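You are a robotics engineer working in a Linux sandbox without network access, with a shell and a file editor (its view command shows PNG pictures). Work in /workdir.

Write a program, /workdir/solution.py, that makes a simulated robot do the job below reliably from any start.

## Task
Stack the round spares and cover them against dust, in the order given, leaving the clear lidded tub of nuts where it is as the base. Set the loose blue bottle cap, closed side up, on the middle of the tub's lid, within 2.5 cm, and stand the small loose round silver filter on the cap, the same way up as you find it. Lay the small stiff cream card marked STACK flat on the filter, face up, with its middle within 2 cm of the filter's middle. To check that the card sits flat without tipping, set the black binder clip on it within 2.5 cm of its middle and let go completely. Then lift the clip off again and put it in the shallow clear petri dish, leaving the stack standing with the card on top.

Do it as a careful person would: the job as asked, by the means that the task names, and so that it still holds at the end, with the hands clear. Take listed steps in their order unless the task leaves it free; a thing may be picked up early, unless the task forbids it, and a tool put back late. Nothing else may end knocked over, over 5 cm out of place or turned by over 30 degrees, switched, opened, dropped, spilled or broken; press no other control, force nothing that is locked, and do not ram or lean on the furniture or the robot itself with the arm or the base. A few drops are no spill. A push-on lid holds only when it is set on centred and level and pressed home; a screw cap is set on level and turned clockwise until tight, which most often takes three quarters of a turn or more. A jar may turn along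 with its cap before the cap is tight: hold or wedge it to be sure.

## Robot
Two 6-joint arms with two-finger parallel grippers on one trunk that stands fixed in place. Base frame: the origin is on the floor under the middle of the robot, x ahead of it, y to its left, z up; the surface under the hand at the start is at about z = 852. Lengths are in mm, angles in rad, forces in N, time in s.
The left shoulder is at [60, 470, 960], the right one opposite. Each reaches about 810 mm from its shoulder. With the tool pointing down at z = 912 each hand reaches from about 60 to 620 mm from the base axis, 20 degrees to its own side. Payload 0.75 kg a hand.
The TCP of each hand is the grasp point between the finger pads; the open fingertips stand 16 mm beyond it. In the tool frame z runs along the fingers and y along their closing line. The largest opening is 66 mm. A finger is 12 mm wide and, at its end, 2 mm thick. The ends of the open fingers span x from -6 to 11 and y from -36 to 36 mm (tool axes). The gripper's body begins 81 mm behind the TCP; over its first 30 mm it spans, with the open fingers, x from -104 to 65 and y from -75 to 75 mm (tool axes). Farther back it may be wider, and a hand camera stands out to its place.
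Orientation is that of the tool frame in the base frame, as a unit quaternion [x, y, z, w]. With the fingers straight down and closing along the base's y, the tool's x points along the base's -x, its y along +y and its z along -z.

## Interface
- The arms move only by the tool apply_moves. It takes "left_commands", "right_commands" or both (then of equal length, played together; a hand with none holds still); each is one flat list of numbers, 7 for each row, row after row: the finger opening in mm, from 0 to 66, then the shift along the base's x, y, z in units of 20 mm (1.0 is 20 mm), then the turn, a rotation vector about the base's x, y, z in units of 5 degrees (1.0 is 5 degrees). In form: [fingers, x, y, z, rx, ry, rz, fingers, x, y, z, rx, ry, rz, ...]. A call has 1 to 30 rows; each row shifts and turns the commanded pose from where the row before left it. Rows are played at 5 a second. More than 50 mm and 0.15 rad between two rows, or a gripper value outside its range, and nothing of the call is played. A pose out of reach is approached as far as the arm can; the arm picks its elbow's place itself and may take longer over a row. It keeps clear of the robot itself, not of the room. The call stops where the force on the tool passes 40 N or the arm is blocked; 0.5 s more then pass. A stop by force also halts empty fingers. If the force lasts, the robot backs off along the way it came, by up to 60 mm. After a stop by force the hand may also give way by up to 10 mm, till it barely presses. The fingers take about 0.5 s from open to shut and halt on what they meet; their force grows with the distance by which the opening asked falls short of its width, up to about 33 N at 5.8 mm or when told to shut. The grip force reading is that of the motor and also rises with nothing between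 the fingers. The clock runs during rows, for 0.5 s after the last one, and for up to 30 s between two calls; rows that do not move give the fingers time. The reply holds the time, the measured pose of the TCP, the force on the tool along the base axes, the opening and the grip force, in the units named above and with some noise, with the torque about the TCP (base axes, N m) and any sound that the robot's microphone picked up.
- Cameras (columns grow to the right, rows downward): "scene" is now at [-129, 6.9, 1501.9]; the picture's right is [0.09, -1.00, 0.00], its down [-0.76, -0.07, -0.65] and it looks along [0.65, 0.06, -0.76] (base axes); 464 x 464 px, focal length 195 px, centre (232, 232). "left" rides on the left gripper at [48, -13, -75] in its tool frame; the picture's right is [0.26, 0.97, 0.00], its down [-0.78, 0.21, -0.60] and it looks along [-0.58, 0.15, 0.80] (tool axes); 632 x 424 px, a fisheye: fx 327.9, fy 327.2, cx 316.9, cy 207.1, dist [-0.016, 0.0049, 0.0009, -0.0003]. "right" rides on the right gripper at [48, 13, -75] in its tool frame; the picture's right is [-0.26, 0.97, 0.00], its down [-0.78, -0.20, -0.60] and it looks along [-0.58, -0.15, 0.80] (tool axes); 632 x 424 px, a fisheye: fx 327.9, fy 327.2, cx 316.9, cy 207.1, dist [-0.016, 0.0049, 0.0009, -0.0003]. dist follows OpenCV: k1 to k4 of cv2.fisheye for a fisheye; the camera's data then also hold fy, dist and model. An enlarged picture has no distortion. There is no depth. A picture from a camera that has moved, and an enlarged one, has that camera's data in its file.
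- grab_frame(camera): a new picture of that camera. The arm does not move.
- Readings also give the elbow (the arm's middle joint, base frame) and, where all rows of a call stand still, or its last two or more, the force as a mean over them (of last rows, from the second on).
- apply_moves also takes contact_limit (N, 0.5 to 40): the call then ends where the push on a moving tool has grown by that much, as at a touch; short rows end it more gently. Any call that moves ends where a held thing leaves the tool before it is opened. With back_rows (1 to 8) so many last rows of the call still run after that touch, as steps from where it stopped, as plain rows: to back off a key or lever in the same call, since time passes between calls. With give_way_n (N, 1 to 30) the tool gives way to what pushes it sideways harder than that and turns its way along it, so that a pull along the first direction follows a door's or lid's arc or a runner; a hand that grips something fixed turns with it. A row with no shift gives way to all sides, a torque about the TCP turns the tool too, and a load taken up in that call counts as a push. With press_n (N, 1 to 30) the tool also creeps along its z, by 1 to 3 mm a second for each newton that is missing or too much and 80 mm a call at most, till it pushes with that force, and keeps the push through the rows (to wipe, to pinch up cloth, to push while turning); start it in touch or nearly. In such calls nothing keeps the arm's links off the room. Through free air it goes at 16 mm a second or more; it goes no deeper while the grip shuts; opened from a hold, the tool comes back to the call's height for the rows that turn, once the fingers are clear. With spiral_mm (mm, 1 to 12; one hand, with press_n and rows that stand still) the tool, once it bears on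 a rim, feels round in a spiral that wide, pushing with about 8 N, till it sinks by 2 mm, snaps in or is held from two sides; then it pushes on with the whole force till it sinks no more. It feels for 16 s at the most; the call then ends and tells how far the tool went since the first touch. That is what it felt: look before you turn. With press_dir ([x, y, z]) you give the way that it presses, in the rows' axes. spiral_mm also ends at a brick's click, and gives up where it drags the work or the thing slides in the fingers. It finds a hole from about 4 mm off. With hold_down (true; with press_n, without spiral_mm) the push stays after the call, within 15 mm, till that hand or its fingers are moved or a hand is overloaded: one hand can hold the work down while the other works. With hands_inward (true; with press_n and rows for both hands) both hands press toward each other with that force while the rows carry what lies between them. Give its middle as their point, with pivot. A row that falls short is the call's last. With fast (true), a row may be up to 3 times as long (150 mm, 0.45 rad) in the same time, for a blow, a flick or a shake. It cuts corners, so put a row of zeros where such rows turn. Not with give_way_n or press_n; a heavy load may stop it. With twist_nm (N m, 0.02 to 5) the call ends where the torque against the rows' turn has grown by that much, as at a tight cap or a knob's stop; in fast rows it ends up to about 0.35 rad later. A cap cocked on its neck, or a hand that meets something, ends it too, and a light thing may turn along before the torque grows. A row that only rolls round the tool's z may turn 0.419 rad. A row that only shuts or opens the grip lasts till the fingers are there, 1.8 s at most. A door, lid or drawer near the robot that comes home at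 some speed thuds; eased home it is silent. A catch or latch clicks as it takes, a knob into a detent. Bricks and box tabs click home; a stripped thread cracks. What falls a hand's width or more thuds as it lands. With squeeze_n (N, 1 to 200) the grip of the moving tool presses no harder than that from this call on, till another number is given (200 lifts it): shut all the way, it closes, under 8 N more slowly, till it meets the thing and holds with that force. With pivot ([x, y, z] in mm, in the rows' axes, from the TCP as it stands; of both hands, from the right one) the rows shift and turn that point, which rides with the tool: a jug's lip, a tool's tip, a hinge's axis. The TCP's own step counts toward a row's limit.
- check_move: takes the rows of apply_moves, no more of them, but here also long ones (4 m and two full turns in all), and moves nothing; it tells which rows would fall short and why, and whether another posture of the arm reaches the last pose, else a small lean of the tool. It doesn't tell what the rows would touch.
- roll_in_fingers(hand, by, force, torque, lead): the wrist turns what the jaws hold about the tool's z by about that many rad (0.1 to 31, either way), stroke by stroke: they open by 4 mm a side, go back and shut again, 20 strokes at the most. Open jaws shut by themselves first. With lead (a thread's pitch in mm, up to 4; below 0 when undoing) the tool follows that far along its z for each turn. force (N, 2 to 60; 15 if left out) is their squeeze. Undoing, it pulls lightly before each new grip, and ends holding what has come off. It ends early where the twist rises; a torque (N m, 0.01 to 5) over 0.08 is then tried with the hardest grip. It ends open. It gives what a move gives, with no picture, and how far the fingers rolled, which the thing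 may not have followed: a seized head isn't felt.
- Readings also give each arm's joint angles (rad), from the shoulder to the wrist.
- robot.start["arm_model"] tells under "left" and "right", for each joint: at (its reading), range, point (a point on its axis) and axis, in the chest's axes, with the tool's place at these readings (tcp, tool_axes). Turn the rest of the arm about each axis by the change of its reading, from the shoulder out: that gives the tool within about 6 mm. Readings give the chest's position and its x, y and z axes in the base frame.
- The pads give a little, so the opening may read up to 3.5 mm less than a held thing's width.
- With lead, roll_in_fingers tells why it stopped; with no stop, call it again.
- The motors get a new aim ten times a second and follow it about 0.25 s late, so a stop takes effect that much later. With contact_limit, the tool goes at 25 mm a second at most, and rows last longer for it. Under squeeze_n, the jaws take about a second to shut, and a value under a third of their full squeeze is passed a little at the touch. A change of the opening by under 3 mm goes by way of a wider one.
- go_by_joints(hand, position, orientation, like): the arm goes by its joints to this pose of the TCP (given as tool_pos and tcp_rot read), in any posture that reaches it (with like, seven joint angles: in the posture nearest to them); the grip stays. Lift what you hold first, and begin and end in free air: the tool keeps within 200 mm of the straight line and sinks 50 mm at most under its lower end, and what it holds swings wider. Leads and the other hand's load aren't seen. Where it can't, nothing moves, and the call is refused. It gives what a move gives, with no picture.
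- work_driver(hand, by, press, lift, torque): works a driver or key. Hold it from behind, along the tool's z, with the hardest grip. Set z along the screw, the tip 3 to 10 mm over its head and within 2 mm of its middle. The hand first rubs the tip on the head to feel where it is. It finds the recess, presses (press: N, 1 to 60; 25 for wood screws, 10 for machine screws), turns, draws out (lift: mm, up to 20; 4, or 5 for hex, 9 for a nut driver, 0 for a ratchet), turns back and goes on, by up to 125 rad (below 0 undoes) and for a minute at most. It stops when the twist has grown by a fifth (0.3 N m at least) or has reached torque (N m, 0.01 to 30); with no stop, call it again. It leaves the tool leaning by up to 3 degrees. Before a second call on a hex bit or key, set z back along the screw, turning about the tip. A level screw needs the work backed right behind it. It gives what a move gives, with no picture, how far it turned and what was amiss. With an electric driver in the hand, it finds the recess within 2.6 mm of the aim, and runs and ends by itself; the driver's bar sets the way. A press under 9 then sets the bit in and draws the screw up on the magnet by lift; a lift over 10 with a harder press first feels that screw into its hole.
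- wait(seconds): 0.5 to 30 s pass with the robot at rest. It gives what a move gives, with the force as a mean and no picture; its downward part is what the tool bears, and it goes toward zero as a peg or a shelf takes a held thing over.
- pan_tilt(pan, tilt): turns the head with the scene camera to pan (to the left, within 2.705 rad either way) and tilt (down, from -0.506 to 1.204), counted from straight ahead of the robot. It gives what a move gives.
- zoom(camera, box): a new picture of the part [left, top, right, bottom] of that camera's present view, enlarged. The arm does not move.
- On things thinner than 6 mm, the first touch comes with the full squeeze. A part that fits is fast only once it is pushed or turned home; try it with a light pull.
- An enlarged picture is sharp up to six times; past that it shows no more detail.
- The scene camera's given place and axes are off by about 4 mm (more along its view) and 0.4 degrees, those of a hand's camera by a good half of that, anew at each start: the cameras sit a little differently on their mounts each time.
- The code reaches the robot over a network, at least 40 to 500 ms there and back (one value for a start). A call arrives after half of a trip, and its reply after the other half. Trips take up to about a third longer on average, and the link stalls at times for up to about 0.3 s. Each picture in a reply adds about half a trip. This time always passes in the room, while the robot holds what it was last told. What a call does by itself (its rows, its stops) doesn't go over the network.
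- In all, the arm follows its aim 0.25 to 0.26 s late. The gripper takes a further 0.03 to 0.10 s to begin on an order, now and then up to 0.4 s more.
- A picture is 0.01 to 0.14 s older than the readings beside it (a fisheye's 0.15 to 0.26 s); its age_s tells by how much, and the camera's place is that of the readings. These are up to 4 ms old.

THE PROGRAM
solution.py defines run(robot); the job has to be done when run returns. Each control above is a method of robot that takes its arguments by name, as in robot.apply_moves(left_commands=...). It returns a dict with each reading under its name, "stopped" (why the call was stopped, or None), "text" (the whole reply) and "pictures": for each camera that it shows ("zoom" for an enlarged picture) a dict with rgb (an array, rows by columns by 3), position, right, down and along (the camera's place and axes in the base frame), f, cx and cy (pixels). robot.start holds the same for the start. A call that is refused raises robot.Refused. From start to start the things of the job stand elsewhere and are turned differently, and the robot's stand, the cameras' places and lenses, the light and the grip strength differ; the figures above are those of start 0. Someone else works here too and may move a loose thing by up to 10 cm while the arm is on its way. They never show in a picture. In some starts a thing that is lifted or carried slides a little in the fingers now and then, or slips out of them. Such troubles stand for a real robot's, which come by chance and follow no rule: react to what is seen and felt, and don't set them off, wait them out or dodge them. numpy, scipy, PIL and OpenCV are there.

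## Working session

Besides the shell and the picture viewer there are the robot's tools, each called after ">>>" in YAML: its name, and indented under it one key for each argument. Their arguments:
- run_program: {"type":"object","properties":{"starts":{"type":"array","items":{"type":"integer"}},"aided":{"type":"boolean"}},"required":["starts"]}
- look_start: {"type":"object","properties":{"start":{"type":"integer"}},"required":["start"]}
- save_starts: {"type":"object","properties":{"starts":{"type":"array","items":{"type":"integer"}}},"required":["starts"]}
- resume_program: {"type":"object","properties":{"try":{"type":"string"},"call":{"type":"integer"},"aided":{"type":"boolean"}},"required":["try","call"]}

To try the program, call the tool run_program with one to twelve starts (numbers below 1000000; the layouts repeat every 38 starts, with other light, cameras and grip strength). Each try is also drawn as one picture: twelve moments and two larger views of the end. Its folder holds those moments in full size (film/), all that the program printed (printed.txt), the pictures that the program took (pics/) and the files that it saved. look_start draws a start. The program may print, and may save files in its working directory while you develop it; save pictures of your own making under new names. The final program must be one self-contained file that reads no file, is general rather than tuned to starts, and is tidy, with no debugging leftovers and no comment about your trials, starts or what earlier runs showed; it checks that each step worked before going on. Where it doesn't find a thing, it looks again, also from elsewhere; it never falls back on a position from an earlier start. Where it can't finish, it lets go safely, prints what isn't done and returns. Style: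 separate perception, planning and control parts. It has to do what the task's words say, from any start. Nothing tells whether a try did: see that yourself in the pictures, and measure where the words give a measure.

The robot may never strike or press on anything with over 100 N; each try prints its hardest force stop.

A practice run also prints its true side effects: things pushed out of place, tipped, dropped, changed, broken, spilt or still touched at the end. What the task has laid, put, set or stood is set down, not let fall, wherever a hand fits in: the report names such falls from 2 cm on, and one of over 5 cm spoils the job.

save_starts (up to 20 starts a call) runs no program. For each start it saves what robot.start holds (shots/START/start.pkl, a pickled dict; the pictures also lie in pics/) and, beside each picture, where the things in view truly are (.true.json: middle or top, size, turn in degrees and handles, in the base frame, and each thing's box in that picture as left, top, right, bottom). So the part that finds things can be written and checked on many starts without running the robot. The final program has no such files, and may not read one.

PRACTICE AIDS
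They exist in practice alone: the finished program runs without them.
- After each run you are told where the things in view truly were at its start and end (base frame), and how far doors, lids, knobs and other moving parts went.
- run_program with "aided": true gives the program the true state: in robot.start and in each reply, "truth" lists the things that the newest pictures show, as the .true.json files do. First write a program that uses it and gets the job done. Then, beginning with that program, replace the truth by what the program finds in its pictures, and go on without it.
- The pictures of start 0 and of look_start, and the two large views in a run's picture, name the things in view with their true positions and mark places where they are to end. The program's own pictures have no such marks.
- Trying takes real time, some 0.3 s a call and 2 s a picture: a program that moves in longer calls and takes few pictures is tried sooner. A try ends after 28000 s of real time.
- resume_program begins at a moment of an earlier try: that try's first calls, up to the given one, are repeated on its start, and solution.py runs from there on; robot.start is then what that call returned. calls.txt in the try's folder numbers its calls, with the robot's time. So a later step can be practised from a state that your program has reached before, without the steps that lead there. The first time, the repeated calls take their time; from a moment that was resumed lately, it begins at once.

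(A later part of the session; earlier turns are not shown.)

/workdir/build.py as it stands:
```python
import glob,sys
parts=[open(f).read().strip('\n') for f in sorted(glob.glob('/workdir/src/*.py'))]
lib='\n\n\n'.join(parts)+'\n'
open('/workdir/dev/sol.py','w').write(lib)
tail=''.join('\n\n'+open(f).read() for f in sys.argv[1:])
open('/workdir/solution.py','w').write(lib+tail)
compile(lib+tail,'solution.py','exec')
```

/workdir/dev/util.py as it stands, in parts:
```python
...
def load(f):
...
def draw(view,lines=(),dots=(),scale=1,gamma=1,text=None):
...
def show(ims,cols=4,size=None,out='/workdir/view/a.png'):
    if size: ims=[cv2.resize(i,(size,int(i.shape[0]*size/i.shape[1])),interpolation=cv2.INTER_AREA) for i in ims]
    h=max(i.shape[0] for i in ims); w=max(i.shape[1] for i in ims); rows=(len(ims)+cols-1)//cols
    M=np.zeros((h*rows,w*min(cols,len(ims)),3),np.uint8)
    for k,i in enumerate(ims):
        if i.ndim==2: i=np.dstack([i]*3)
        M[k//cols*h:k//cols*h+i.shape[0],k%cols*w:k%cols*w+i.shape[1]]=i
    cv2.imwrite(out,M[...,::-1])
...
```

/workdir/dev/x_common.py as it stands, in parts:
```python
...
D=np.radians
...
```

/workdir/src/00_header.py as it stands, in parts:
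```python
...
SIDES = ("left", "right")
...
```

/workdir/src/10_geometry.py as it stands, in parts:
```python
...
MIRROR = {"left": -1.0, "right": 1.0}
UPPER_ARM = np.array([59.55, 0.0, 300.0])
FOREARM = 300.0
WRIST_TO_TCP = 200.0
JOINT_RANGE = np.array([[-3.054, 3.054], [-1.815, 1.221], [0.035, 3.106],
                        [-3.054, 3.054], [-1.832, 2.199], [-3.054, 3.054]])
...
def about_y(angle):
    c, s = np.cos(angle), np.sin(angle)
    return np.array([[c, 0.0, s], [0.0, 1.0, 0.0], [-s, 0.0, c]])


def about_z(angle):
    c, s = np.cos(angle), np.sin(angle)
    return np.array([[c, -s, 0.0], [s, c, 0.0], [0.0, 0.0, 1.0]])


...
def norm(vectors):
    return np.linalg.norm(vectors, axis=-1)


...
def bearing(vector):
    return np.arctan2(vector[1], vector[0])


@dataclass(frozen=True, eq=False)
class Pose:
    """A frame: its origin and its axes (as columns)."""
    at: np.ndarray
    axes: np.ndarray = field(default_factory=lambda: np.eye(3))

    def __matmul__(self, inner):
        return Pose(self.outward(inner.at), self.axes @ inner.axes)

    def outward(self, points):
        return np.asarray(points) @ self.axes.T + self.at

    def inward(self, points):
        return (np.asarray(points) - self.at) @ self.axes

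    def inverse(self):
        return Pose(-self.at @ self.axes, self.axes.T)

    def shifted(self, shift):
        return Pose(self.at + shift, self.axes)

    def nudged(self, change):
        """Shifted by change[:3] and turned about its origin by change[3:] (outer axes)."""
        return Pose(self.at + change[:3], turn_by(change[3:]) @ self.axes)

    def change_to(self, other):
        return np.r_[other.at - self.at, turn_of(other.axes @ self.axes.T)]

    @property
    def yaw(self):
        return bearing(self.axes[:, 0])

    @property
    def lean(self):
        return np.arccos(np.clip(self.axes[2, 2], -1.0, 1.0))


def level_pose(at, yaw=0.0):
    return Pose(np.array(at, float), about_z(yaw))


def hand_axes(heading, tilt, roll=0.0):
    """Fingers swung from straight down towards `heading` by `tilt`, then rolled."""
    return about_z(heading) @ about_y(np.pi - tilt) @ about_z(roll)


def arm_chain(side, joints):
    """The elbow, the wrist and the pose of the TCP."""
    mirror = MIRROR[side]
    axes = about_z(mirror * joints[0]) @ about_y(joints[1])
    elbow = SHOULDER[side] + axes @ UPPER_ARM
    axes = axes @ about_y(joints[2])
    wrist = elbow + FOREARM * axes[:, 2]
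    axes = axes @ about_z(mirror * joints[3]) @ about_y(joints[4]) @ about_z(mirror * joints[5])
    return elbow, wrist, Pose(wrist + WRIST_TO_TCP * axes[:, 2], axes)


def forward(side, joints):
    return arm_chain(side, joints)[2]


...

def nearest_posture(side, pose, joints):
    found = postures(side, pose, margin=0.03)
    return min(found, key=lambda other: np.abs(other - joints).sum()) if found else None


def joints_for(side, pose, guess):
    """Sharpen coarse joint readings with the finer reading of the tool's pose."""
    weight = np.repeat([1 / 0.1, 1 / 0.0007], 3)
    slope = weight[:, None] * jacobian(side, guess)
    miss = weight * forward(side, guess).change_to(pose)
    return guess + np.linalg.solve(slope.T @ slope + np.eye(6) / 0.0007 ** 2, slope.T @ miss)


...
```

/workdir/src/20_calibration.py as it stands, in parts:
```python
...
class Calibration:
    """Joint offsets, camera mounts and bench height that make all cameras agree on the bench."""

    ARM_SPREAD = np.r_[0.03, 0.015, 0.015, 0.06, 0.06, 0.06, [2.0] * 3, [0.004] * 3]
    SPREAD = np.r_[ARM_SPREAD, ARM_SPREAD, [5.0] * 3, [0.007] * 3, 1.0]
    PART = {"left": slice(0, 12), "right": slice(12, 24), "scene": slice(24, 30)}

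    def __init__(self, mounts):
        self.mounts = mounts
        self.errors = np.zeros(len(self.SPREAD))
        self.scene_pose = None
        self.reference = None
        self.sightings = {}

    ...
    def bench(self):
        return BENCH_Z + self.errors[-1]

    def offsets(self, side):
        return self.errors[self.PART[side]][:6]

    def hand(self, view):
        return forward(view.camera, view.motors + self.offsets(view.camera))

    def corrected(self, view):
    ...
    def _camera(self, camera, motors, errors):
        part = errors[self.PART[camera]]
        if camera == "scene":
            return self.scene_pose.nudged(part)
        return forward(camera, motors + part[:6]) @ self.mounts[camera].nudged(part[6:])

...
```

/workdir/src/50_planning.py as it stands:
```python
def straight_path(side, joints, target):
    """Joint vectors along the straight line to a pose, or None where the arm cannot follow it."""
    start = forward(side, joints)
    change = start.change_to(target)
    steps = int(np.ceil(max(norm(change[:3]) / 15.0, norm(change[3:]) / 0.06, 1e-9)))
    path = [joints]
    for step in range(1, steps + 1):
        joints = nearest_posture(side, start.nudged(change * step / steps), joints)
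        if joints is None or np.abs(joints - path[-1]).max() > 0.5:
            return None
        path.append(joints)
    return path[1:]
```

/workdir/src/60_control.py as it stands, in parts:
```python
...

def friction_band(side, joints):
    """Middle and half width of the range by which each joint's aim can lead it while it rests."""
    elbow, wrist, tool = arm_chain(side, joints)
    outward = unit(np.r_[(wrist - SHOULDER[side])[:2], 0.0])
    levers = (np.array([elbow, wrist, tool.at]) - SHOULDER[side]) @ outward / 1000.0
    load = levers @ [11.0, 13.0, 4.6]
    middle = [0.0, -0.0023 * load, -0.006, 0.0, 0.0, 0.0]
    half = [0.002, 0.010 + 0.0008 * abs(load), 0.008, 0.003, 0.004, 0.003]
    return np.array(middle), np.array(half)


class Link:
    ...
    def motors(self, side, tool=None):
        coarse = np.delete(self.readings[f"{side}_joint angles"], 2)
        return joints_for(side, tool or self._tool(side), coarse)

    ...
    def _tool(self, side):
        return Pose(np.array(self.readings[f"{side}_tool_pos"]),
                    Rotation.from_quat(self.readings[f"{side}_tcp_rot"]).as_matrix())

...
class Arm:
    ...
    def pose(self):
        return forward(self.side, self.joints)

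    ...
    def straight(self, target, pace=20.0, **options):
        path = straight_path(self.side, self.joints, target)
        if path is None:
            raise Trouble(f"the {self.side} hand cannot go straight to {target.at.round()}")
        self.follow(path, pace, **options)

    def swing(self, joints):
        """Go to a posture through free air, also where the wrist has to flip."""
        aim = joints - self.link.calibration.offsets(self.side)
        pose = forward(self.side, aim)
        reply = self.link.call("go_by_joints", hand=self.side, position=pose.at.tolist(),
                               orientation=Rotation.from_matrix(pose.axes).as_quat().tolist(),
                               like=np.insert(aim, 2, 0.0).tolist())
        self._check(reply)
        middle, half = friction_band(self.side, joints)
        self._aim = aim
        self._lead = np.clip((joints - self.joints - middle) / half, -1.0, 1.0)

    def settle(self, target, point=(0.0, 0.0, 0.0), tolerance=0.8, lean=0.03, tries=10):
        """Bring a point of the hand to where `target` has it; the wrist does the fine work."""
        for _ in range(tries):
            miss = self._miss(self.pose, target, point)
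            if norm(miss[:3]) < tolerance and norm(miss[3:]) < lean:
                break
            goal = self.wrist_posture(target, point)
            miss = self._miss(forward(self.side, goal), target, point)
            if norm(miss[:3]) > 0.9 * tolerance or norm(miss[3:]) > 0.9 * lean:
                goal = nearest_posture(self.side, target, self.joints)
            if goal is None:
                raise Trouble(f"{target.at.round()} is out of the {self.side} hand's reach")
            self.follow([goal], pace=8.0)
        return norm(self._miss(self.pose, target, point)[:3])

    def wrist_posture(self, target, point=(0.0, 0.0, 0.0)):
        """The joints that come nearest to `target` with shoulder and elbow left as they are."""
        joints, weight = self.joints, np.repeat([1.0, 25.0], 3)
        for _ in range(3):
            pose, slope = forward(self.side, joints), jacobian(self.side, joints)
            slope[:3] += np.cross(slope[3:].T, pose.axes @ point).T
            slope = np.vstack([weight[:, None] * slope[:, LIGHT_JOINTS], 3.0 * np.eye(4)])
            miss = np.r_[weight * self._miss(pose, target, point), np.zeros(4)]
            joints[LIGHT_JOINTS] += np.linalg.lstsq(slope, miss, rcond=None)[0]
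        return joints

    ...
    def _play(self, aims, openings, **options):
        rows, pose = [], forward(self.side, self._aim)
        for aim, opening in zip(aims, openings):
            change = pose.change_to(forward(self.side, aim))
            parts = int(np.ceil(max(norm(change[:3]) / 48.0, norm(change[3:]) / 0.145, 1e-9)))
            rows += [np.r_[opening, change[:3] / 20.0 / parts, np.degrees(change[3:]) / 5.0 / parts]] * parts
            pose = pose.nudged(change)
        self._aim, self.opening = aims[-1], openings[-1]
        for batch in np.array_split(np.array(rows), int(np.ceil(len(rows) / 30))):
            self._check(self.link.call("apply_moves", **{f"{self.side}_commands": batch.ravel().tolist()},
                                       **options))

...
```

```bash
cd /workdir && cat dev/x_common.py dev/x1.py dev/util.py dev/t2.py dev/fit2.py
```

```text
import pickle, time
np.set_printoptions(suppress=True,linewidth=200,precision=2)
D=np.radians
def truth(link,name):
    for t in link.truths.values():
        if t['name']==name: return t
def spy(link):
    link.truths={t['name']:t for t in link.robot.start.get('truth') or []}
    call=link.call
    def c(*a,**k):
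        r=call(*a,**k)
        for t in r.get('truth') or []: link.truths[t['name']]=t
        return r
    link.call=c
def dumpviews(name,obj):
    def conv(o):
        if isinstance(o,View): return {'__view':1,**{k:conv(v) for k,v in o.__dict__.items()}}
        if isinstance(o,Pose): return {'__pose':1,'at':o.at,'axes':o.axes}
        if isinstance(o,(list,tuple)): return [conv(x) for x in o]
        if isinstance(o,dict): return {k:conv(v) for k,v in o.items()}
        return o
    pickle.dump(conv(obj),open(name,'wb'))
CAL={'left':[((350,270,1090),-35,0,0),((330,330,1060),-10,15,45),((400,180,1060),-65,20,-40),((450,260,1050),-25,30,0),((400,40,1090),-35,45,60),((380,60,1090),-80,35,-50),((300,200,1060),-50,5,0)],
     'right':[((320,-170,1090),50,0,0),((340,-80,1060),65,15,40),((330,-130,1060),25,20,-45),((400,-60,1070),50,30,0),((330,-20,1080),70,25,-60)]}
def prepare(robot):
    link=Link(robot); spy(link); arms={s:Arm(link,s) for s in SIDES}; cal=link.calibration
    L,R=arms['left'],arms['right']
    p=L.pose
    if p.at[1]>480:
        L.straight(p.shifted([-15,0,0])); L.straight(Pose(np.array([p.at[0]-15,560,min(p.at[2],1170)]),p.axes),30); L.straight(Pose(np.array([215,400,1170.]),hand_axes(D(-10),0)),30)
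    park={s:postures(s,Pose(np.array([280,-MIRROR[s]*380.,1220]),hand_axes(MIRROR[s]*D(22),D(15))))[0] for s in SIDES}
    for s in SIDES: arms[s].swing(park[s])
    link.call('pan_tilt',pan=0.0,tilt=0.75)
    sc=link.picture('scene')
    tiles=[link.enlarged('scene',sc.project([x,y,BENCH_Z]),39) for x,ys in((360,(420,220,20,-180,-380)),(610,(420,180,-60,-300))) for y in ys]
    cal.set_map(tiles); views=[]
    for s in SIDES:
        n=0
        for at,h,t,r in CAL[s]:
            a=arms[s]; a.follow([nearest_posture(s,Pose(np.array(at,float),hand_axes(D(h),D(t),D(r))),a.joints)],40)
            v=link.picture(s); views.append(v); t0=time.time()
            ok=cal.learn(v,(40,8,3) if n==0 else (15,3)); n+=ok
            if not ok: print('view failed',s,at)
        arms[s].follow([park[s]],40)
    for v in list(cal.sightings): cal.learn(v,(3,))
    e=cal.errors
    for s in SIDES: x=e[cal.PART[s]]; print(s,np.degrees(x[:6]),x[6:9],np.degrees(x[9:]),'misfit px %.2f'%(cal.misfit(s)*328))
    print('scene',e[24:27],np.degrees(e[27:30]),'bench',e[30])
    return link,arms,park,tiles,views
def run(robot):
    link,arms,park,tiles,views=prepare(robot)
    out={'tiles':tiles,'views':views,'errors':link.calibration.errors,'mounts':link.calibration.mounts,'truth':link.truths,'close':{}}
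    for n,r in(('cap',40),('tub lid',90),('spare filter',40),('sample card',80),('binder clip',40),('petri dish',60)):
        t=truth(link,n)
        if t: out['close'][n]=link.close_up('scene',np.array(t['centre'])+r*np.r_[np.eye(3),-np.eye(3)])
    dumpviews('survey.pkl',out)
    L=arms['left']; rng=np.random.default_rng(1)
    for at,h,t in(((450,250,1120),-30,40),((640,120,1120),-31,50)):
        T=Pose(np.array(at,float),hand_axes(D(h),D(t)))
        L.follow([nearest_posture('left',T,L.joints)],40); print('arrive',L.pose.at-T.at)
        for k in range(3):
            T=T.shifted(rng.uniform(-12,12,3)*[1,1,2]); t0=link.readings['t']
            L.straight(T,10); a=L.pose.at-T.at; m=L.settle(T); print('  straight',a,'settle %.1f'%m,np.degrees(L.pose.change_to(T)[3:]),'t %.0f'%(link.readings['t']-t0))
import sys,pickle,glob,os,time
sys.path.insert(0,'/workdir/dev')
from sol import *
np.set_printoptions(suppress=True,linewidth=200,precision=2)
def load(f):
    def conv(o):
        if isinstance(o,dict):
            if '__view' in o: return View(**{k:conv(v) for k,v in o.items() if k!='__view'})
            if '__pose' in o: return Pose(o['at'],o['axes'])
            return {k:conv(v) for k,v in o.items()}
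        if isinstance(o,list): return [conv(x) for x in o]
        return o
    return conv(pickle.load(open(f,'rb')))
def ring(c,r,z,n=72):
    a=np.linspace(0,2*np.pi,n); return np.c_[c[0]+r*np.cos(a),c[1]+r*np.sin(a),np.full(n,z)]
def draw(view,lines=(),dots=(),scale=1,gamma=1,text=None):
    im=view.rgb if gamma==1 else (255*(view.rgb/255.)**gamma).astype(np.uint8)
    im=cv2.resize(im,None,fx=scale,fy=scale,interpolation=cv2.INTER_CUBIC).copy()
    for l in lines:
        u=(view.project(l)+.5)*scale-.5; cv2.polylines(im,[(u*16).astype(np.int32)],False,(255,0,0),1,cv2.LINE_AA,4)
    for l in dots:
        for u in ((view.project(l)+.5)*scale-.5).reshape(-1,2): cv2.circle(im,(int(u[0]*16),int(u[1]*16)),12,(255,0,0),-1,cv2.LINE_AA,4)
    if text: cv2.putText(im,text,(3,14),cv2.FONT_HERSHEY_SIMPLEX,.45,(255,255,0),1,cv2.LINE_AA)
    return im
def show(ims,cols=4,size=None,out='/workdir/view/a.png'):
    if size: ims=[cv2.resize(i,(size,int(i.shape[0]*size/i.shape[1])),interpolation=cv2.INTER_AREA) for i in ims]
    h=max(i.shape[0] for i in ims); w=max(i.shape[1] for i in ims); rows=(len(ims)+cols-1)//cols
    M=np.zeros((h*rows,w*min(cols,len(ims)),3),np.uint8)
    for k,i in enumerate(ims):
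        if i.ndim==2: i=np.dstack([i]*3)
        M[k//cols*h:k//cols*h+i.shape[0],k%cols*w:k%cols*w+i.shape[1]]=i
    cv2.imwrite(out,M[...,::-1])
def calib(d):
    c=Calibration(d['mounts']); c.errors=d['errors']; c.scene_pose=d['tiles'][0].pose; return c
from util import *
ims=[]
for run in sys.argv[1:]:
    d=load(run+'/survey.pkl'); T=d['truth']
    for n in('cap','tub lid','sample card','petri dish'):
        if n not in d['close']: continue
        c=T[n]['centre']; v=d['close'][n]
        if n=='cap': L=[ring(c,23.5,878)]
        if n=='tub lid': L=[ring(c,60.5,974)]
        if n=='petri dish': L=[ring(c,44,866)]
        if n=='sample card': L=[np.array(c)+np.array([[38,63.5,0],[38,-63.5,0],[-38,-63.5,0],[-38,63.5,0],[38,63.5,0]])]
        ims.append(draw(v,L))
show(ims,4)
from util import *
from fit import torque
def chain(side,q,x):
    g=MIRROR[side]
    A=turn_by(x['baser'])@about_z(g*q[0])@about_x(x['skew'][0])@about_y(q[1])
    el=SHOULDER[side]+x['baset']+A@(UPPER_ARM+x['upper'])
    A=A@about_x(x['skew'][1])@about_y(q[2]); wr=el+A@(np.array([0,0,FOREARM])+x['fore'])
    A=A@about_z(g*q[3])@about_x(x['skew'][2])@about_y(q[4])@about_x(x['skew'][3])@about_z(g*q[5])
    return Pose(wr+200*A[:,2],A)
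P={'off':[.03,.015,.015,.06,.06,.06],'camt':[2]*3,'camr':[.004]*3,'baset':[15]*3,'baser':[.01,.01,1e-9],'upper':[3]*3,'fore':[3]*3,'skew':[.01]*4,'comp':[1e-9,.003,.003,.03,.03,.03],'gain':[.01]*6}
def fit(cal,use,verbose=True,extra=None):
    keys=[(s,k) for s in SIDES for k in P]+[('scene','t'),('scene','r')]
    sig={(s,k):np.array(P[k],float)*(k in use) for s in SIDES for k in P}; sig['scene','t']=np.array([4.]*3); sig['scene','r']=np.array([.007]*3)
    S=np.concatenate([sig[k] for k in keys]); act=S>1e-8
    def unpack(z):
        x=np.zeros(len(S)); x[act]=z*S[act]; o={'left':{},'right':{},'scene':{}}; i=0
        for k in keys: o[k[0]][k[1]]=x[i:i+len(sig[k])]; i+=len(sig[k])
        return o
    tq={v:torque(v.camera,v.motors) for v in cal.sightings}
    def res(z):
        x=unpack(z); sc=cal.scene_pose.nudged(np.r_[x['scene']['t'],x['scene']['r']]); out=[]
        for v,(own,sr) in cal.sightings.items():
            a=x[v.camera]; cam=chain(v.camera,v.motors*(1+a['gain'])+a['off']+a['comp']*tq[v],a)@cal.mounts[v.camera].nudged(np.r_[a['camt'],a['camr']])
            out.append(unit(cam.inward(meet_level(sc.at,sr@sc.axes.T,852)))-own)
        r=np.concatenate(out); r=r/(1+(norm(r)[:,None]/.004)**2)**.25
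        return np.r_[r.ravel()/.004,z]
    r=least_squares(res,np.zeros(act.sum()),method='lm'); x=unpack(r.x)
    print(use[3:],'cost %.1f prior %.1f'%(r.cost*2,(r.x**2).sum()),'scene',x['scene']['t'],np.degrees(x['scene']['r']))
    if verbose:
        for s in SIDES: print('    ',s,*[f"{k}{x[s][k]*(1 if k in('camt','baset','upper','fore') else 57.3)}" for k in use])
    return x
def build(run):
    d=load(run+'/survey.pkl'); cal=calib(d); cal.set_map(d['tiles'])
    for v in d['views']:
        s=cal._sight(cal.corrected(v),3)
        if s is not None: cal.sightings[v]=s
    return d,cal
if __name__=='__main__':
  for run in sys.argv[1:]:
    d,cal=build(run); b=['off','camt','camr']; print(run)
    for ex in([],['baset'],['baset','baser'],['baset','upper','fore'],['baset','skew'],['baset','comp'],['baset','gain']):
        fit(cal,b+ex,verbose=len(ex)<2 or 'comp' in ex)
```

```bash
cd /workdir && ls runs && ls runs/007_start19 && cd dev && timeout 500 python3 fit2.py ../runs/007_start19 ../runs/007_start37 2>&1 | cut -c1-260
```

```text
003_start0
004_start0
004_start19
005_start0
005_start12
006_start0
007_start19
007_start37
calls.txt
film
film.png
pics
printed.txt
solution.py
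survey.pkl
../runs/007_start19
[] cost 279.7 prior 56.5 scene [16.02  4.27 -3.91] [ 0.33 -0.21 -1.82]
     left off[ 1.97  0.33 -0.27 -1.2  -5.78 -1.97] camt[-3.4   0.82  0.9 ] camr[ 0.27 -0.05  0.01]
     right off[-2.63 -0.59  0.6   2.73  1.61  4.43] camt[-0.35 -1.82 -0.17] camr[-0.17 -0.    0.04]
['baset'] cost 235.4 prior 18.4 scene [ 2.02 -0.   -3.03] [ 0.36 -0.18 -0.1 ]
     left off[ 0.25  0.44 -0.27 -1.21 -5.89 -1.98] camt[-3.43  0.83  1.38] camr[ 0.29 -0.02  0.01] baset[-28.38   1.43   1.54]
     right off[-0.89 -0.25  0.26  2.83  1.55  4.43] camt[-0.59 -1.34  0.33] camr[-0.13  0.05  0.03] baset[-0.06 -1.43  1.13]
['baset', 'baser'] cost 229.6 prior 17.3 scene [ 2.06 -0.09 -2.1 ] [ 0.37 -0.12 -0.1 ]
['baset', 'upper', 'fore'] cost 232.1 prior 18.1 scene [ 2.08 -0.15 -1.54] [ 0.38 -0.14 -0.11]
['baset', 'skew'] cost 221.6 prior 17.2 scene [ 1.99 -0.06 -2.72] [ 0.36 -0.14 -0.12]
['baset', 'comp'] cost 224.7 prior 18.3 scene [ 1.99 -0.02 -2.43] [ 0.35 -0.15 -0.11]
     left off[ 0.25  0.61 -0.13 -1.18 -5.93 -1.99] camt[-2.63  0.77  1.49] camr[ 0.28 -0.1   0.01] baset[-28.46   1.47   2.61] comp[ 0.   -0.   -0.03  0.11 -0.02 -1.48]
     right off[-0.88 -0.22  0.16  2.87  1.76  4.44] camt[-0.14 -1.31 -1.17] camr[-0.11  0.02  0.03] baset[ 0.5  -1.22 -0.36] comp[ 0.    0.   -0.   -0.05 -0.24  0.57]
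['baset', 'gain'] cost 222.1 prior 17.1 scene [ 1.82  0.01 -1.34] [ 0.34 -0.13 -0.11]
../runs/007_start37
[] cost 183.7 prior 11.2 scene [ 1.1  -4.82  4.26] [-0.05  0.3   0.25]
     left off[-0.14  0.1  -0.09  1.13 -1.79  4.06] camt[-1.12  0.06 -0.44] camr[-0.18 -0.06 -0.02]
     right off[ 1.    0.31 -0.41 -3.56 -0.9  -1.34] camt[-2.29  0.19 -2.1 ] camr[ 0.08 -0.08 -0.01]
['baset'] cost 180.4 prior 9.2 scene [ 0.16 -0.47  4.67] [-0.03  0.31 -0.02]
     left off[ 0.13  0.13 -0.06  1.13 -1.84  4.05] camt[-1.12  0.04 -0.22] camr[-0.18 -0.05 -0.02] baset[1.3  3.9  0.79]
     right off[ 0.72  0.49 -0.46 -3.53 -1.02 -1.35] camt[-2.22  0.33 -1.58] camr[ 0.09 -0.09 -0.02] baset[-3.5   2.76  1.69]
['baset', 'baser'] cost 173.1 prior 9.9 scene [ 0.22 -0.56  4.56] [-0.04  0.32 -0.02]
['baset', 'upper', 'fore'] cost 175.5 prior 10.6 scene [ 0.43 -0.52  3.4 ] [-0.05  0.32 -0.  ]
['baset', 'skew'] cost 176.2 prior 11.2 scene [ 0.29 -0.52  5.23] [-0.07  0.31 -0.  ]
['baset', 'comp'] cost 178.4 prior 8.9 scene [ 0.19 -0.44  4.  ] [-0.04  0.31 -0.02]
     left off[ 0.12 -0.1   0.1   1.14 -1.84  4.05] camt[-1.25  0.07 -0.77] camr[-0.19 -0.03 -0.02] baset[ 1.26  3.12 -0.29] comp[ 0.    0.01 -0.   -0.09 -0.08 -0.2 ]
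     right off[ 0.71  0.22 -0.3  -3.54 -1.15 -1.37] camt[-2.55  0.33 -1.42] camr[ 0.08 -0.04 -0.02] baset[-3.9   3.02  1.8 ] comp[ 0.    0.02  0.01 -0.13  0.02 -0.17]
['baset', 'gain'] cost 177.3 prior 8.7 scene [ 0.12 -0.51  3.44] [-0.05  0.31 -0.02]
```

View /workdir/start0/pics/000_scene.png

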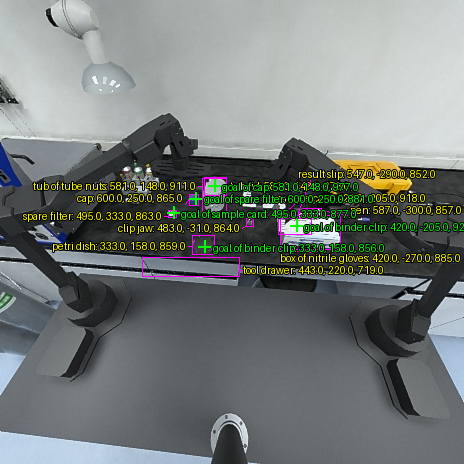

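```bash
cd /workdir/dev && cat > t3.py <<'E'
from util import *
for s in sorted(int(os.path.basename(p)) for p in glob.glob('/workdir/shots/*')):
    try: st=pickle.load(open(f'/workdir/shots/{s}/start.pkl','rb'))
    except Exception as e: continue
    o=[]
    for side in SIDES:
        q=np.delete(st[f'{side}_joint angles'],2); p=forward(side,q)
        o.append(np.array(st[f'{side}_tool_pos'])-p.at)
    m=st['arm_model']
    print(s,*o,st['chest position'],[np.round(m[x]['joints'][0]['point'],1) if 'joints' in m[x] else None for x in SIDES])
print(st['arm_model'])
E
python3 t3.py | cut -c1-1500
```

```text
0 [ 0.22 -0.41  0.14] [ 0.44 -0.32  0.25] [-0.2, 0.0, 960.1] [None, None]
1 [ 0.09  0.53 -0.22] [-0.02 -0.02 -0.59] [0.1, 0.0, 960.0] [None, None]
2 [0.28 0.19 0.57] [ 0.65  0.14 -0.02] [0.1, 0.1, 959.9] [None, None]
3 [-0.11 -0.01  0.49] [-0.01 -0.42 -0.05] [-0.1, -0.0, 960.0] [None, None]
4 [ 0.11 -0.41  0.38] [ 0.39 -0.03  0.27] [-0.1, 0.0, 960.0] [None, None]
5 [ 0.02 -0.28  0.59] [0.01 0.47 0.13] [-0.1, -0.0, 959.9] [None, None]
6 [-0.   -0.24  0.38] [ 0.24  0.09 -0.11] [-0.0, -0.2, 960.0] [None, None]
7 [ 0.05 -0.16  0.61] [ 0.15  0.15 -0.26] [-0.1, 0.0, 960.1] [None, None]
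8 [ 0.66  0.03 -0.06] [0.15 0.07 0.62] [-0.0, -0.0, 960.0] [None, None]
9 [ 0.16 -0.11  0.72] [ 0.13 -0.07  0.94] [-0.1, 0.2, 960.0] [None, None]
10 [ 0.45 -0.1   0.01] [-0.41  0.38 -0.21] [-0.1, 0.0, 960.0] [None, None]
11 [ 0.54 -0.19  0.35] [ 0.35 -0.08  0.04] [-0.1, -0.1, 960.0] [None, None]
12 [-0.04 -0.2  -0.37] [ 0.44 -0.03  0.1 ] [0.1, -0.2, 960.0] [None, None]
13 [-0.02 -0.21  0.12] [-0.   -0.3   0.11] [0.1, 0.1, 960.0] [None, None]
14 [ 0.15 -0.01  0.14] [-0.31 -0.23  0.36] [0.0, -0.2, 959.9] [None, None]
16 [-0.22  0.02  0.56] [ 0.35 -0.22  0.05] [-0.1, -0.1, 960.1] [None, None]
17 [ 0.35 -0.12  0.79] [ 0.07  0.22 -0.45] [-0.0, 0.1, 960.2] [None, None]
18 [0.22 0.07 0.32] [ 0.23 -0.02 -0.2 ] [0.0, -0.2, 960.0] [None, None]
19 [-0.09 -0.04 -0.05] [ 0.   -0.24  0.09] [0.1, -0.1, 959.8] [None, None]
20 [0.53 0.04 0.2 ] [ 0.16 -0.21  0.48] [-0.2, 0.2, 960.0] [None, None]
21 [0.26 0.16 0.28] [-0.1  -0.09  0.48] [0.1, -0.2, 960.0] [None, None]
23 [0.44 0.   0.49] [-0.08 -0.11  0.28] [0.2, 0.0, 960.0] [None, None]
25 [0.05 0.06 0.47] [0.49 0.05 0.73] [-0.1, -0.2, 960.1] [None, None]
26 [0.22 0.19 0.47] [-0.31  0.27  0.79] [0.0, 0.1, 960.0] [None, None]
27 [ 0.34  0.08 -0.05] [ 0.   -0.19  0.48] [-0.1, -0.0, 960.0] [None, None]
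28 [-0.12  0.13  0.63] [-0.3  -0.13 -0.46] [-0.0, 0.0, 960.0] [None, None]
29 [0.08 0.16 0.62] [ 0.09 -0.09  0.  ] [-0.2, 0.2, 959.9] [None, None]
30 [0.35 0.16 0.71] [ 0.21  0.2  -0.43] [0.0, -0.0, 959.9] [None, None]
31 [ 0.01  0.11 -0.04] [ 0.01  0.04 -0.2 ] [0.0, 0.1, 959.9] [None, None]
33 [ 0.07 -0.03  0.17] [ 0.42 -0.16  0.75] [0.1, -0.0, 960.1] [None, None]
34 [0.4  0.06 0.06] [-0.14 -0.1   0.33] [-0.1, -0.1, 960.0] [None, None]
35 [-0.08 -0.23 -0.17] [-0.15 -0.2   0.15] [-0.2, -0.1, 960.0] [None, None]
37 [ 0.25 -0.04  0.75] [-0.18  0.    0.04] [0.1, 0.0, 959.9] [None, None]
38 [0.12 0.11 0.32] [ 0.25  0.09 -0.07] [-0.0, -0.1, 960.1] [None, None]
53 [-0.19 -0.21  0.07] [ 0.12 -0.42  0.85] [-0.0, -0.1, 960.1] [None, None]
{'left': {'at': [-0.67893, -0.3159, 0.0, 1.62176, 0.04206, 1.84551, -0.80529], 'range': [[-3.05433, 3.05433], [-1.81514, 1.22173], [0.0, 0.0], [0.03491, 3.10669], [-3.05433, 3.05433], [-1.8326, 2.19911], [-3.05433, 3.05433]], 'point': [[60.0, 470.1, -48.1], [60.0, 470.1, 0.0], [60.0, 470.1, 0.0], [31.5, 447.1, 303.6], [181.7, 568.3, 356.0], [256.9, 629.0, 382.2], [258.7, 625.0, 277.5]], 'axis': [[0.0, -0.0001, -1.0], [-0.628, 0.7782, -0.0001], [0.0, 0.0, 0.0], [-0.628, 0.7782, -0.0001], [-0.7511, -0.6061, -0.2618], [-0.6189, 0.7844, -0.0406], [-0.0176, 0.0378, 0.9991]], 'slides': [False, False, False, False, False, False, False], 'tcp': [260.4, 621.4, 182.6], 'tool_axes': [[-0.9904, 0.1359, -0.0234], [0.1366, 0.99, -0.035], [0.0184, -0.0379, -0.9991]]}, 'right': {'at': [1.04877, 0.27663, 0.0, 0.99938, 0.00122, 1.87797, 1.0458], 'range': [[-3.05433, 3.05433], [-1.81514, 1.22173], [0.0, 0.0], [0.03491, 3.10669], [-3.05433, 3.05433], [-1.8326, 2.19911], [-3.05433, 3.05433]], 'point': [[60.0, -469.9, -48.0], [60.0, -469.9, 0.0], [60.0, -469.9, 0.0],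 [129.4, -349.2, 272.4], [224.9, -183.3, 330.4], [272.6, -100.4, 359.5], [271.8, -101.4, 254.7]], 'axis': [[0.0, 0.0001, 1.0], [-0.8668, 0.4987, 0.0], [0.0, 0.0, 0.0], [-0.8668, 0.4987, 0.0], [0.4772, 0.8295, 0.2903], [-0.867, 0.4984, 0.0011], [-0.0072, -0.0104, -0.9999]], 'slides': [False, False, False, False, False, False, False], 'tcp': [271.2, -102.4, 159.7], 'tool_axes': [[-1.0, -0.0024, 0.0064], [-0.0025, 0.9999, -0.0104], [-0.00
```

```bash
cd /workdir && python3 - <<'E'
import re
g=open('src/10_geometry.py').read()
a=g.index('def arm_chain'); b=g.index('@dataclass(frozen=True, eq=False)\nclass View')
new='''@dataclass(frozen=True, eq=False)
class Kinematics:
    """An arm's geometry; the left arm's roll joints count the other way round (`mirror`)."""
    shoulder: np.ndarray
    mirror: float

    def chain(self, joints):
        """The elbow, the wrist and the pose of the TCP."""
        axes = about_z(self.mirror * joints[0]) @ about_y(joints[1])
        elbow = self.shoulder + axes @ UPPER_ARM
        axes = axes @ about_y(joints[2])
        wrist = elbow + FOREARM * axes[:, 2]
        axes = axes @ about_z(self.mirror * joints[3]) @ about_y(joints[4]) @ about_z(self.mirror * joints[5])
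        return elbow, wrist, Pose(wrist + WRIST_TO_TCP * axes[:, 2], axes)

    def forward(self, joints):
        return self.chain(joints)[2]

    def jacobian(self, joints):
        pose = self.forward(joints)
        return np.array([pose.change_to(self.forward(joints + step)) / 1e-4 for step in 1e-4 * np.eye(6)]).T

    def postures(self, pose, margin=0.1):
        """The elbow-up joint vectors that give this pose, `margin` inside the joints' ranges."""
        upper = norm(UPPER_ARM)
        wrist = pose.at - WRIST_TO_TCP * pose.axes[:, 2] - self.shoulder
        span = norm(wrist)
        if not 100.0 < span < upper + FOREARM:
            return []
        heading, slope = bearing(wrist), np.arctan2(norm(wrist[:2]), wrist[2])
        above = np.arccos((upper ** 2 + span ** 2 - FOREARM ** 2) / (2 * upper * span))
        below = np.arccos((FOREARM ** 2 + span ** 2 - upper ** 2) / (2 * FOREARM * span))
        shoulder = slope - above - np.arctan2(UPPER_ARM[0], UPPER_ARM[2])
        rest = (about_z(heading) @ about_y(slope + below)).T @ pose.axes
        found = []
        for flip in (1.0, -1.0):
            joints = np.array([self.mirror * heading, shoulder, slope + below - shoulder,
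                               self.mirror * np.arctan2(flip * rest[1, 2], flip * rest[0, 2]),
                               flip * np.arccos(np.clip(rest[2, 2], -1.0, 1.0)),
                               self.mirror * np.arctan2(flip * rest[2, 1], -flip * rest[2, 0])])
            if np.all(joints > JOINT_RANGE[:, 0] + margin) and np.all(joints < JOINT_RANGE[:, 1] - margin):
                found.append(joints)
        return found

    def nearest_posture(self, pose, joints):
        found = self.postures(pose, margin=0.03)
        return min(found, key=lambda other: np.abs(other - joints).sum()) if found else None

    def sharpened(self, joints, pose):
        """Coarse joint readings, improved with the finer reading of the tool's pose."""
        weight = np.repeat([1 / 0.1, 1 / 0.0007], 3)
        slope = weight[:, None] * self.jacobian(joints)
        miss = weight * self.forward(joints).change_to(pose)
        return joints + np.linalg.solve(slope.T @ slope + np.eye(6) / 0.0007 ** 2, slope.T @ miss)


NOMINAL = {"left": Kinematics(np.array([60.0, 470.0, 960.0]), -1.0),
           "right": Kinematics(np.array([60.0, -470.0, 960.0]), 1.0)}


'''
g=g[:a]+new+g[b:]
g=re.sub(r'SHOULDER = .*\nMIRROR = .*\n','',g)
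open('src/10_geometry.py','w').write(g)

c=open('src/20_calibration.py').read()
c=c.replace('''"""Joint offsets, camera mounts and bench height that make all cameras agree on the bench."""''','''"""Joint offsets, camera mounts, arm bases and bench height that make all cameras agree."""''')
c=c.replace('''[2.0] * 3, [0.004] * 3]
    SPREAD''','''[2.0] * 3, [0.004] * 3, 15.0, 15.0, 3.0]
    SPREAD''')
c=c.replace('''slice(0, 12), "right": slice(12, 24), "scene": slice(24, 30)''','''slice(0, 15), "right": slice(15, 30), "scene": slice(30, 36)''')
c=c.replace('''    def hand(self, view):
        return forward(view.camera, view.motors + self.offsets(view.camera))
''','''    def kinematics(self, side):
        return replace(NOMINAL[side], shoulder=NOMINAL[side].shoulder + self.errors[self.PART[side]][12:])

    def hand(self, view):
        return self.kinematics(view.camera).forward(view.motors + self.offsets(view.camera))
''')
c=c.replace('''        return forward(camera, motors + part[:6]) @ self.mounts[camera].nudged(part[6:])''','''        hand = NOMINAL[camera].forward(motors + part[:6]).shifted(part[12:])
        return hand @ self.mounts[camera].nudged(part[6:12])''')
open('src/20_calibration.py','w').write(c)

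p=open('src/50_planning.py').read()
p=p.replace('straight_path(side,','straight_path(model,').replace('forward(side, joints)','model.forward(joints)').replace('nearest_posture(side, ','model.nearest_posture(')
open('src/50_planning.py','w').write(p)

k=open('src/60_control.py').read()
k=k.replace('def friction_band(side, joints)','def friction_band(model, joints)').replace('arm_chain(side, joints)','model.chain(joints)').replace('SHOULDER[side]','model.shoulder')
k=k.replace('joints_for(side, tool or self._tool(side), coarse)','NOMINAL[side].sharpened(coarse, tool or self._tool(side))')
k=k.replace('forward(self.side, aim)','NOMINAL[self.side].forward(aim)').replace('forward(self.side, self._aim)','NOMINAL[self.side].forward(self._aim)')
k=k.replace('forward(self.side, ','self.model.forward(').replace('jacobian(self.side, ','self.model.jacobian(').replace('nearest_posture(self.side, ','self.model.nearest_posture(').replace('friction_band(self.side,','friction_band(self.model,').replace('straight_path(self.side,','straight_path(self.model,')
k=k.replace('''    @property
    def joints(self):''','''    @property
    def model(self):
        return self.link.calibration.kinematics(self.side)

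    @property
    def joints(self):''')
open('src/60_control.py','w').write(k)

x=open('dev/x_common.py').read()
x=x.replace("postures(s,Pose(np.array([280,-MIRROR[s]*380.,1220]),hand_axes(MIRROR[s]*D(22),D(15))))","NOMINAL[s].postures(Pose(np.array([280,-NOMINAL[s].mirror*380.,1220]),hand_axes(NOMINAL[s].mirror*D(22),D(15))))")
x=x.replace("nearest_posture(s,","a.model.nearest_posture(")
x=x.replace("np.degrees(x[9:]),","np.degrees(x[9:12]),x[12:],").replace("e[24:27],np.degrees(e[27:30]),'bench',e[30]","e[30:33],np.degrees(e[33:36]),'bench',e[36]")
open('dev/x_common.py','w').write(x)
E
python3 build.py && cat tabulate.py && python3 tabulate.py | cut -c1-200; python3 - <<'E'
import json
for t in json.load(open('/workdir/shots/0/pics/000_scene.true.json')) if True else []: print(t)
E
```

```text
import json,glob,os,pickle
starts=sorted(int(s) for s in os.listdir('shots'))
for s in starts:
    T={}
    for f in glob.glob(f'shots/{s}/pics/*.true.json'):
        for t in json.load(open(f))['things']: T[t['name']]=t
    d=pickle.load(open(f'shots/{s}/start.pkl','rb'))
    def g(n,yaw=False):
        t=T.get(n)
        if not t: return '-'.ljust(9)
        c=t.get('centre',t.get('top'))
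        return ('%4d,%4d'%(c[0],c[1]))+((',%4d'%t['yaw']) if yaw else '')
    print('%2d'%s,'L',[int(x) for x in d['left_tool_pos']],'R',[int(x) for x in d['right_tool_pos']],'cap',g('cap'),'tub',g('tub lid'),'flt',g('spare filter'),'card',g('sample card',1),'clip',g('binder clip',1),'dish',g('weighing dish'), d['left_tcp_rot'])
 0 L [307, 176, 1128] R [277, -85, 1097] cap  600, 250 tub  581, 148 flt  495, 333 card  420,-205, -90 clip  483, -32,  76 dish  333, 158 [0.0, 1.0, 0.004, -0.001]
 1 L [195, 697, 1196] R [273, -95, 1098] cap  600, 200 tub  635,  54 flt  392, 239 card  420,-255, -90 clip  498,-122,-145 dish  402,  94 [0.0, 1.0, -0.002, 0.0]
 2 L [315, 160, 1098] R [280, -73, 1097] cap  600, 250 tub  435,  42 flt  424, 308 card  420,-205, -90 clip  481, -87,  51 dish  454, 217 [0.0, 1.0, 0.004, -0.004]
 3 L [195, 697, 1198] R [275, -91, 1097] cap  600, 200 tub  559,  75 flt  415, 253 card  420,-255, -90 clip  424,-162,  40 dish  404,  91 [0.0, 1.0, -0.002, -0.001]
 4 L [212, 689, 1091] R [287, -41, 1097] cap  650, 300 tub  647, 178 flt  470, 424 card  470,-155, -90 clip  544,  -8,-136 dish  400, 214 [0.0, 1.0, -0.011, -0.008]
 5 L [169, 712, 1198] R [266, -114, 1098] cap  550, 250 tub  540, 127 flt  478, 366 card  370,-205, -90 clip  381,-114, -11 dish  354,  71 [0.002, 1.0, 0.002, 0.0]
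 6 L [263, 641, 1196] R [263, -120, 1098] cap  650, 200 tub  657,  83 flt  392, 195 card  470,-255, -90 clip  545,-152, 172 dish  495,   4 [-0.001, 1.0, 0.0, -0.001]
 7 L [290, 598, 1227] R [265, -115, 1098] cap  650, 200 tub  620,  85 flt  504, 265 card  470,-255, -90 clip -         dish  402,  49 [0.135, 0.991, -0.015, 0.013]
 8 L [253, 652, 1219] R [271, -101, 1098] cap  600, 200 tub  564,  61 flt  490, 284 card  420,-255, -90 clip  477,-159, 172 dish  378, 144 [0.001, 1.0, 0.0, 0.002]
 9 L [254, 654, 1093] R [264, -118, 1098] cap  650, 250 tub  577,  87 flt  576, 215 card  470,-205, -90 clip  458,-117, 174 dish  408,  24 [0.0, 1.0, -0.01, -0.01]
10 L [182, 709, 1193] R [266, -113, 1098] cap  550, 250 tub  617,  95 flt  457, 140 card  370,-205, -90 clip  389,-108, -60 dish  274, 181 [-0.001, 1.0, -0.01, -0.006]
11 L [333, 253, 1098] R [286, -46, 1097] cap  650, 300 tub  664, 173 flt  557, 365 card  470,-155, -90 clip  553, -28,  41 dish  483, 157 [0.001, 1.0, 0.003, -0.004]
12 L [274, 95, 1098] R [298, -190, 1145] cap  550, 200 tub  547,  85 flt  312, 156 card  370,-255, -90 clip  460,-121, 163 dish  352,  -9 [0.001, 1.0, 0.005, -0.003]
13 L [315, 162, 1098] R [282, -69, 1097] cap  550, 250 tub  622,  99 flt  453, 388 card  370,-205, -90 clip  420, -95, 139 dish  412,  -5 [0.0, 1.0, 0.004, -0.003]
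14 L [167, 713, 1199] R [268, -110, 1098] cap  550, 250 tub  587, 134 flt  316, 267 card  370,-205, -90 clip  447, -56, 148 dish  339, 142 [0.0, 1.0, 0.001, 0.002]
16 L [183, 705, 1196] R [277, -84, 1097] cap  550, 250 tub  628,  76 flt  437, 292 card  370,-205, -90 clip  469,-149,-123 dish  376,  71 [-0.001, 1.0, 0.002, -0.001]
17 L [213, 686, 1193] R [315, -161, 1098] cap  600, 200 tub  542,  68 flt  342, 177 card  420,-255, -90 clip  423,-174,  42 dish  466, -63 [-0.001, 1.0, -0.002, -0.003]
18 L [192, 699, 1200] R [262, -123, 1125] cap  600, 200 tub  555,  73 flt  438, 281 card  420,-255, -90 clip  448, -89,  -6 dish  319,  39 [-0.001, 1.0, -0.001, -0.002]
19 L [303, 183, 1126] R [274, -94, 1097] cap  600, 250 tub  677, 127 flt  531, 305 card  420,-205, -90 clip  476, -68, -23 dish  447, 173 [0.001, 1.0, 0.004, -0.003]
20 L [178, 706, 1193] R [280, -71, 1097] cap  550, 250 tub  509, 110 flt  313, 334 card  370,-205, -90 clip  419,-109, 106 dish  319, -18 [0.001, 1.0, -0.004, -0.002]
21 L [262, 625, 1137] R [272, -99, 1098] cap  600, 250 tub  681, 103 flt  372, 292 card  420,-205, -90 clip  633,-256,-153 dish  347, 112 [0.088, 0.996, -0.008, 0.023]
23 L [307, 176, 1099] R [272, -98, 1098] cap  550, 250 tub  538,  97 flt  375, 244 card  370,-205, -90 clip  366,-120,  60 dish  332,  28 [0.001, 1.0, 0.004, -0.003]
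25 L [307, 177, 1123] R [264, -118, 1098] cap  600, 250 tub  478, 150 flt  512, 255 card  420,-205, -90 clip  553,-185, 173 dish  425,  16 [0.001, 1.0, 0.004, -0.003]
26 L [258, 628, 1123] R [280, -75, 1097] cap  600, 250 tub  667, 120 flt  445, 288 card  420,-205, -90 clip  490, -99,-108 dish  411, 152 [0.095, 0.995, 0.015, 0.035]
27 L [248, 657, 1128] R [269, -107, 1098] cap  600, 250 tub  661,  86 flt  487, 218 card  420,-205, -90 clip  507, -60, -82 dish  486,  39 [0.003, 1.0, 0.003, 0.001]
28 L [307, 175, 1122] R [263, -122, 1097] cap  550, 250 tub  600,  92 flt  475, 211 card  370,-205, -90 clip  439, -58,-113 dish  415, 111 [0.001, 1.0, 0.003, -0.003]
29 L [254, 651, 1230] R [314, -162, 1123] cap  600, 250 tub  575,  80 flt  520, 207 card  420,-205, -90 clip  481,-116, -65 dish  430,   3 [0.001, 1.0, 0.001, 0.002]
30 L [308, 175, 1122] R [277, -85, 1098] cap  600, 250 tub  551, 128 flt  486, 341 card  420,-205, -90 clip  428,-121, -36 dish  315, 214 [0.0, 1.0, 0.005, -0.003]
31 L [336, 249, 1098] R [287, -40, 1097] cap  600, 300 tub  581, 132 flt  520, 400 card  420,-155, -90 clip  535,-129,  99 dish  358, 168 [0.0, 1.0, 0.004, -0.003]
33 L [231, 676, 1131] R [281, -70, 1097] cap  650, 300 tub  661, 153 flt  388, 259 card  470,-155, -90 clip  499, -21, 129 dish  378,  83 [0.0, 1.0, -0.011, -0.009]
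34 L [341, 243, 1099] R [282, -67, 1097] cap  600, 300 tub  642, 197 flt  370, 334 card  420,-155, -90 clip  426, -52, 159 dish  484,  87 [0.0, 1.0, 0.003, -0.002]
35 L [282, 66, 1097] R [301, -185, 1121] cap  550, 200 tub  578,  91 flt  431, 178 card  370,-255, -90 clip  421,-141,  95 dish  323, -45 [0.0, 1.0, 0.006, -0.003]
37 L [185, 704, 1197] R [275, -92, 1127] cap  550, 200 tub  491,  71 flt  363, 318 card  370,-255, -90 clip  392,-142,-111 dish  346, 151 [-0.002, 1.0, 0.001, 0.001]
38 L [229, 674, 1199] R [284, -58, 1097] cap  600, 250 tub  581, 148 flt  495, 333 card  420,-205, -90 clip  483, -32,  76 dish  333, 158 [0.001, 1.0, 0.001, 0.002]
53 L [260, 621, 1142] R [271, -102, 1119] cap  600, 250 tub  688,  87 flt  495, 336 card  420,-205, -90 clip  515,-134, 162 dish  361,  56 [0.068, 0.997, -0.018, 0.01]
time_s
things
```

```bash
cd /workdir/dev && cat > t4.py <<'E'
from util import *
ims=[]
for run in sys.argv[1:]:
    d=load(run+'/survey.pkl')
    for n,v in d['close'].items(): ims.append(draw(v,text=n))
show(ims,4,size=400)
E
python3 t4.py ../runs/007_start19 ../runs/007_start37; python3 - <<'E'
import json
for t in json.load(open('/workdir/shots/0/pics/000_scene.true.json'))['things']: print(t)
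E
```

```text
{'name': 'cap', 'centre': [600.0, 250.0, 865.0], 'size': [47.0, 47.0, 26.0], 'yaw': -90.0, 'tilt': 0, 'foot_top_z': [852.0, 878.0], 'box': [189, 194, 198, 205]}
{'name': 'tub lid', 'centre': [581.0, 148.0, 973.0], 'size': [121.0, 121.0, 4.0], 'yaw': 81.0, 'tilt': 0, 'foot_top_z': [971.0, 974.0], 'box': [204, 177, 226, 195]}
{'name': 'spare filter', 'centre': [495.0, 333.0, 863.0], 'size': [37.0, 37.0, 22.0], 'yaw': -175.0, 'tilt': 0, 'foot_top_z': [852.0, 874.0], 'box': [168, 210, 176, 217]}
{'name': 'sample card', 'centre': [420.0, -205.0, 918.0], 'size': [127.0, 76.0, 0.0], 'yaw': -90.0, 'tilt': 0, 'foot_top_z': [918.0, 918.0], 'box': [278, 218, 311, 234]}
{'name': 'binder clip', 'centre': [483.0, -32.0, 858.0], 'size': [26.0, 41.0, 13.0], 'yaw': 76.0, 'tilt': 0, 'foot_top_z': [852.0, 864.0]}
{'name': 'weighing dish', 'top': [333.0, 158.0, 856.0], 'size': [61.0, 61.0], 'yaw': -134.0}
{'name': 'petri dish', 'centre': [333.0, 158.0, 859.0], 'size': [88.0, 88.0, 14.0], 'yaw': -134.0, 'tilt': 0, 'foot_top_z': [852.0, 866.0], 'box': [192, 235, 214, 254]}
{'name': 'box of nitrile gloves', 'centre': [420.0, -270.0, 885.0], 'size': [215.0, 122.0, 66.0], 'yaw': -90.0, 'tilt': 0, 'foot_top_z': [852.0, 918.0], 'box': [280, 215, 340, 249]}
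{'name': 'clip jaw', 'centre': [483.0, -31.0, 864.0], 'handles': [[500.0, -36.0, 874.0]], 'moves': 'turns', 'axis': [0.24, 0.97, 0.0], 'pivot': [482.0, -31.0, 864.0], 'now': -0.0, 'shut_open': [0.0, 35.0], 'box': [246, 218, 253, 226]}
{'name': 'tub of tube nuts', 'centre': [581.0, 148.0, 911.0], 'size': [116.0, 113.0, 118.0], 'yaw': 81.0, 'tilt': 0, 'foot_top_z': [852.0, 970.0], 'box': [202, 178, 226, 212]}
{'name': 'mains connector', 'centre': [554.0, -61.0, 860.0], 'size': [25.0, 17.0, 52.0], 'yaw': 0.0, 'tilt': 90, 'foot_top_z': [852.0, 869.0]}
{'name': 'result slip', 'centre': [547.0, -290.0, 852.0], 'corners': [[572.0, -370.0, 853.0], [572.0, -210.0, 852.0], [522.0, -210.0, 852.0], [522.0, -370.0, 852.0]], 'top_z': 853.0, 'own_corners': [[522.0, -210.0, 852.0], [522.0, -370.0, 852.0], [572.0, -370.0, 853.0], [572.0, -210.0, 852.0]], 'lies_open': 1.0, 'box': [298, 212, 322, 217]}
{'name': 'tool drawer', 'centre': [443.0, 220.0, 719.0], 'handles': [[302.0, 220.0, 804.0]], 'moves': 'slides', 'axis': [-1.0, 0.0, 0.0], 'now': 0.0, 'shut_open': [0.0, 360.0], 'box': [142, 257, 239, 276]}
{'name': 'pen', 'centre': [587.0, -300.0, 857.0], 'size': [142.0, 12.0, 10.0], 'yaw': -90.0, 'tilt': 0, 'foot_top_z': [852.0, 862.0], 'box': [302, 208, 321, 211]}
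```

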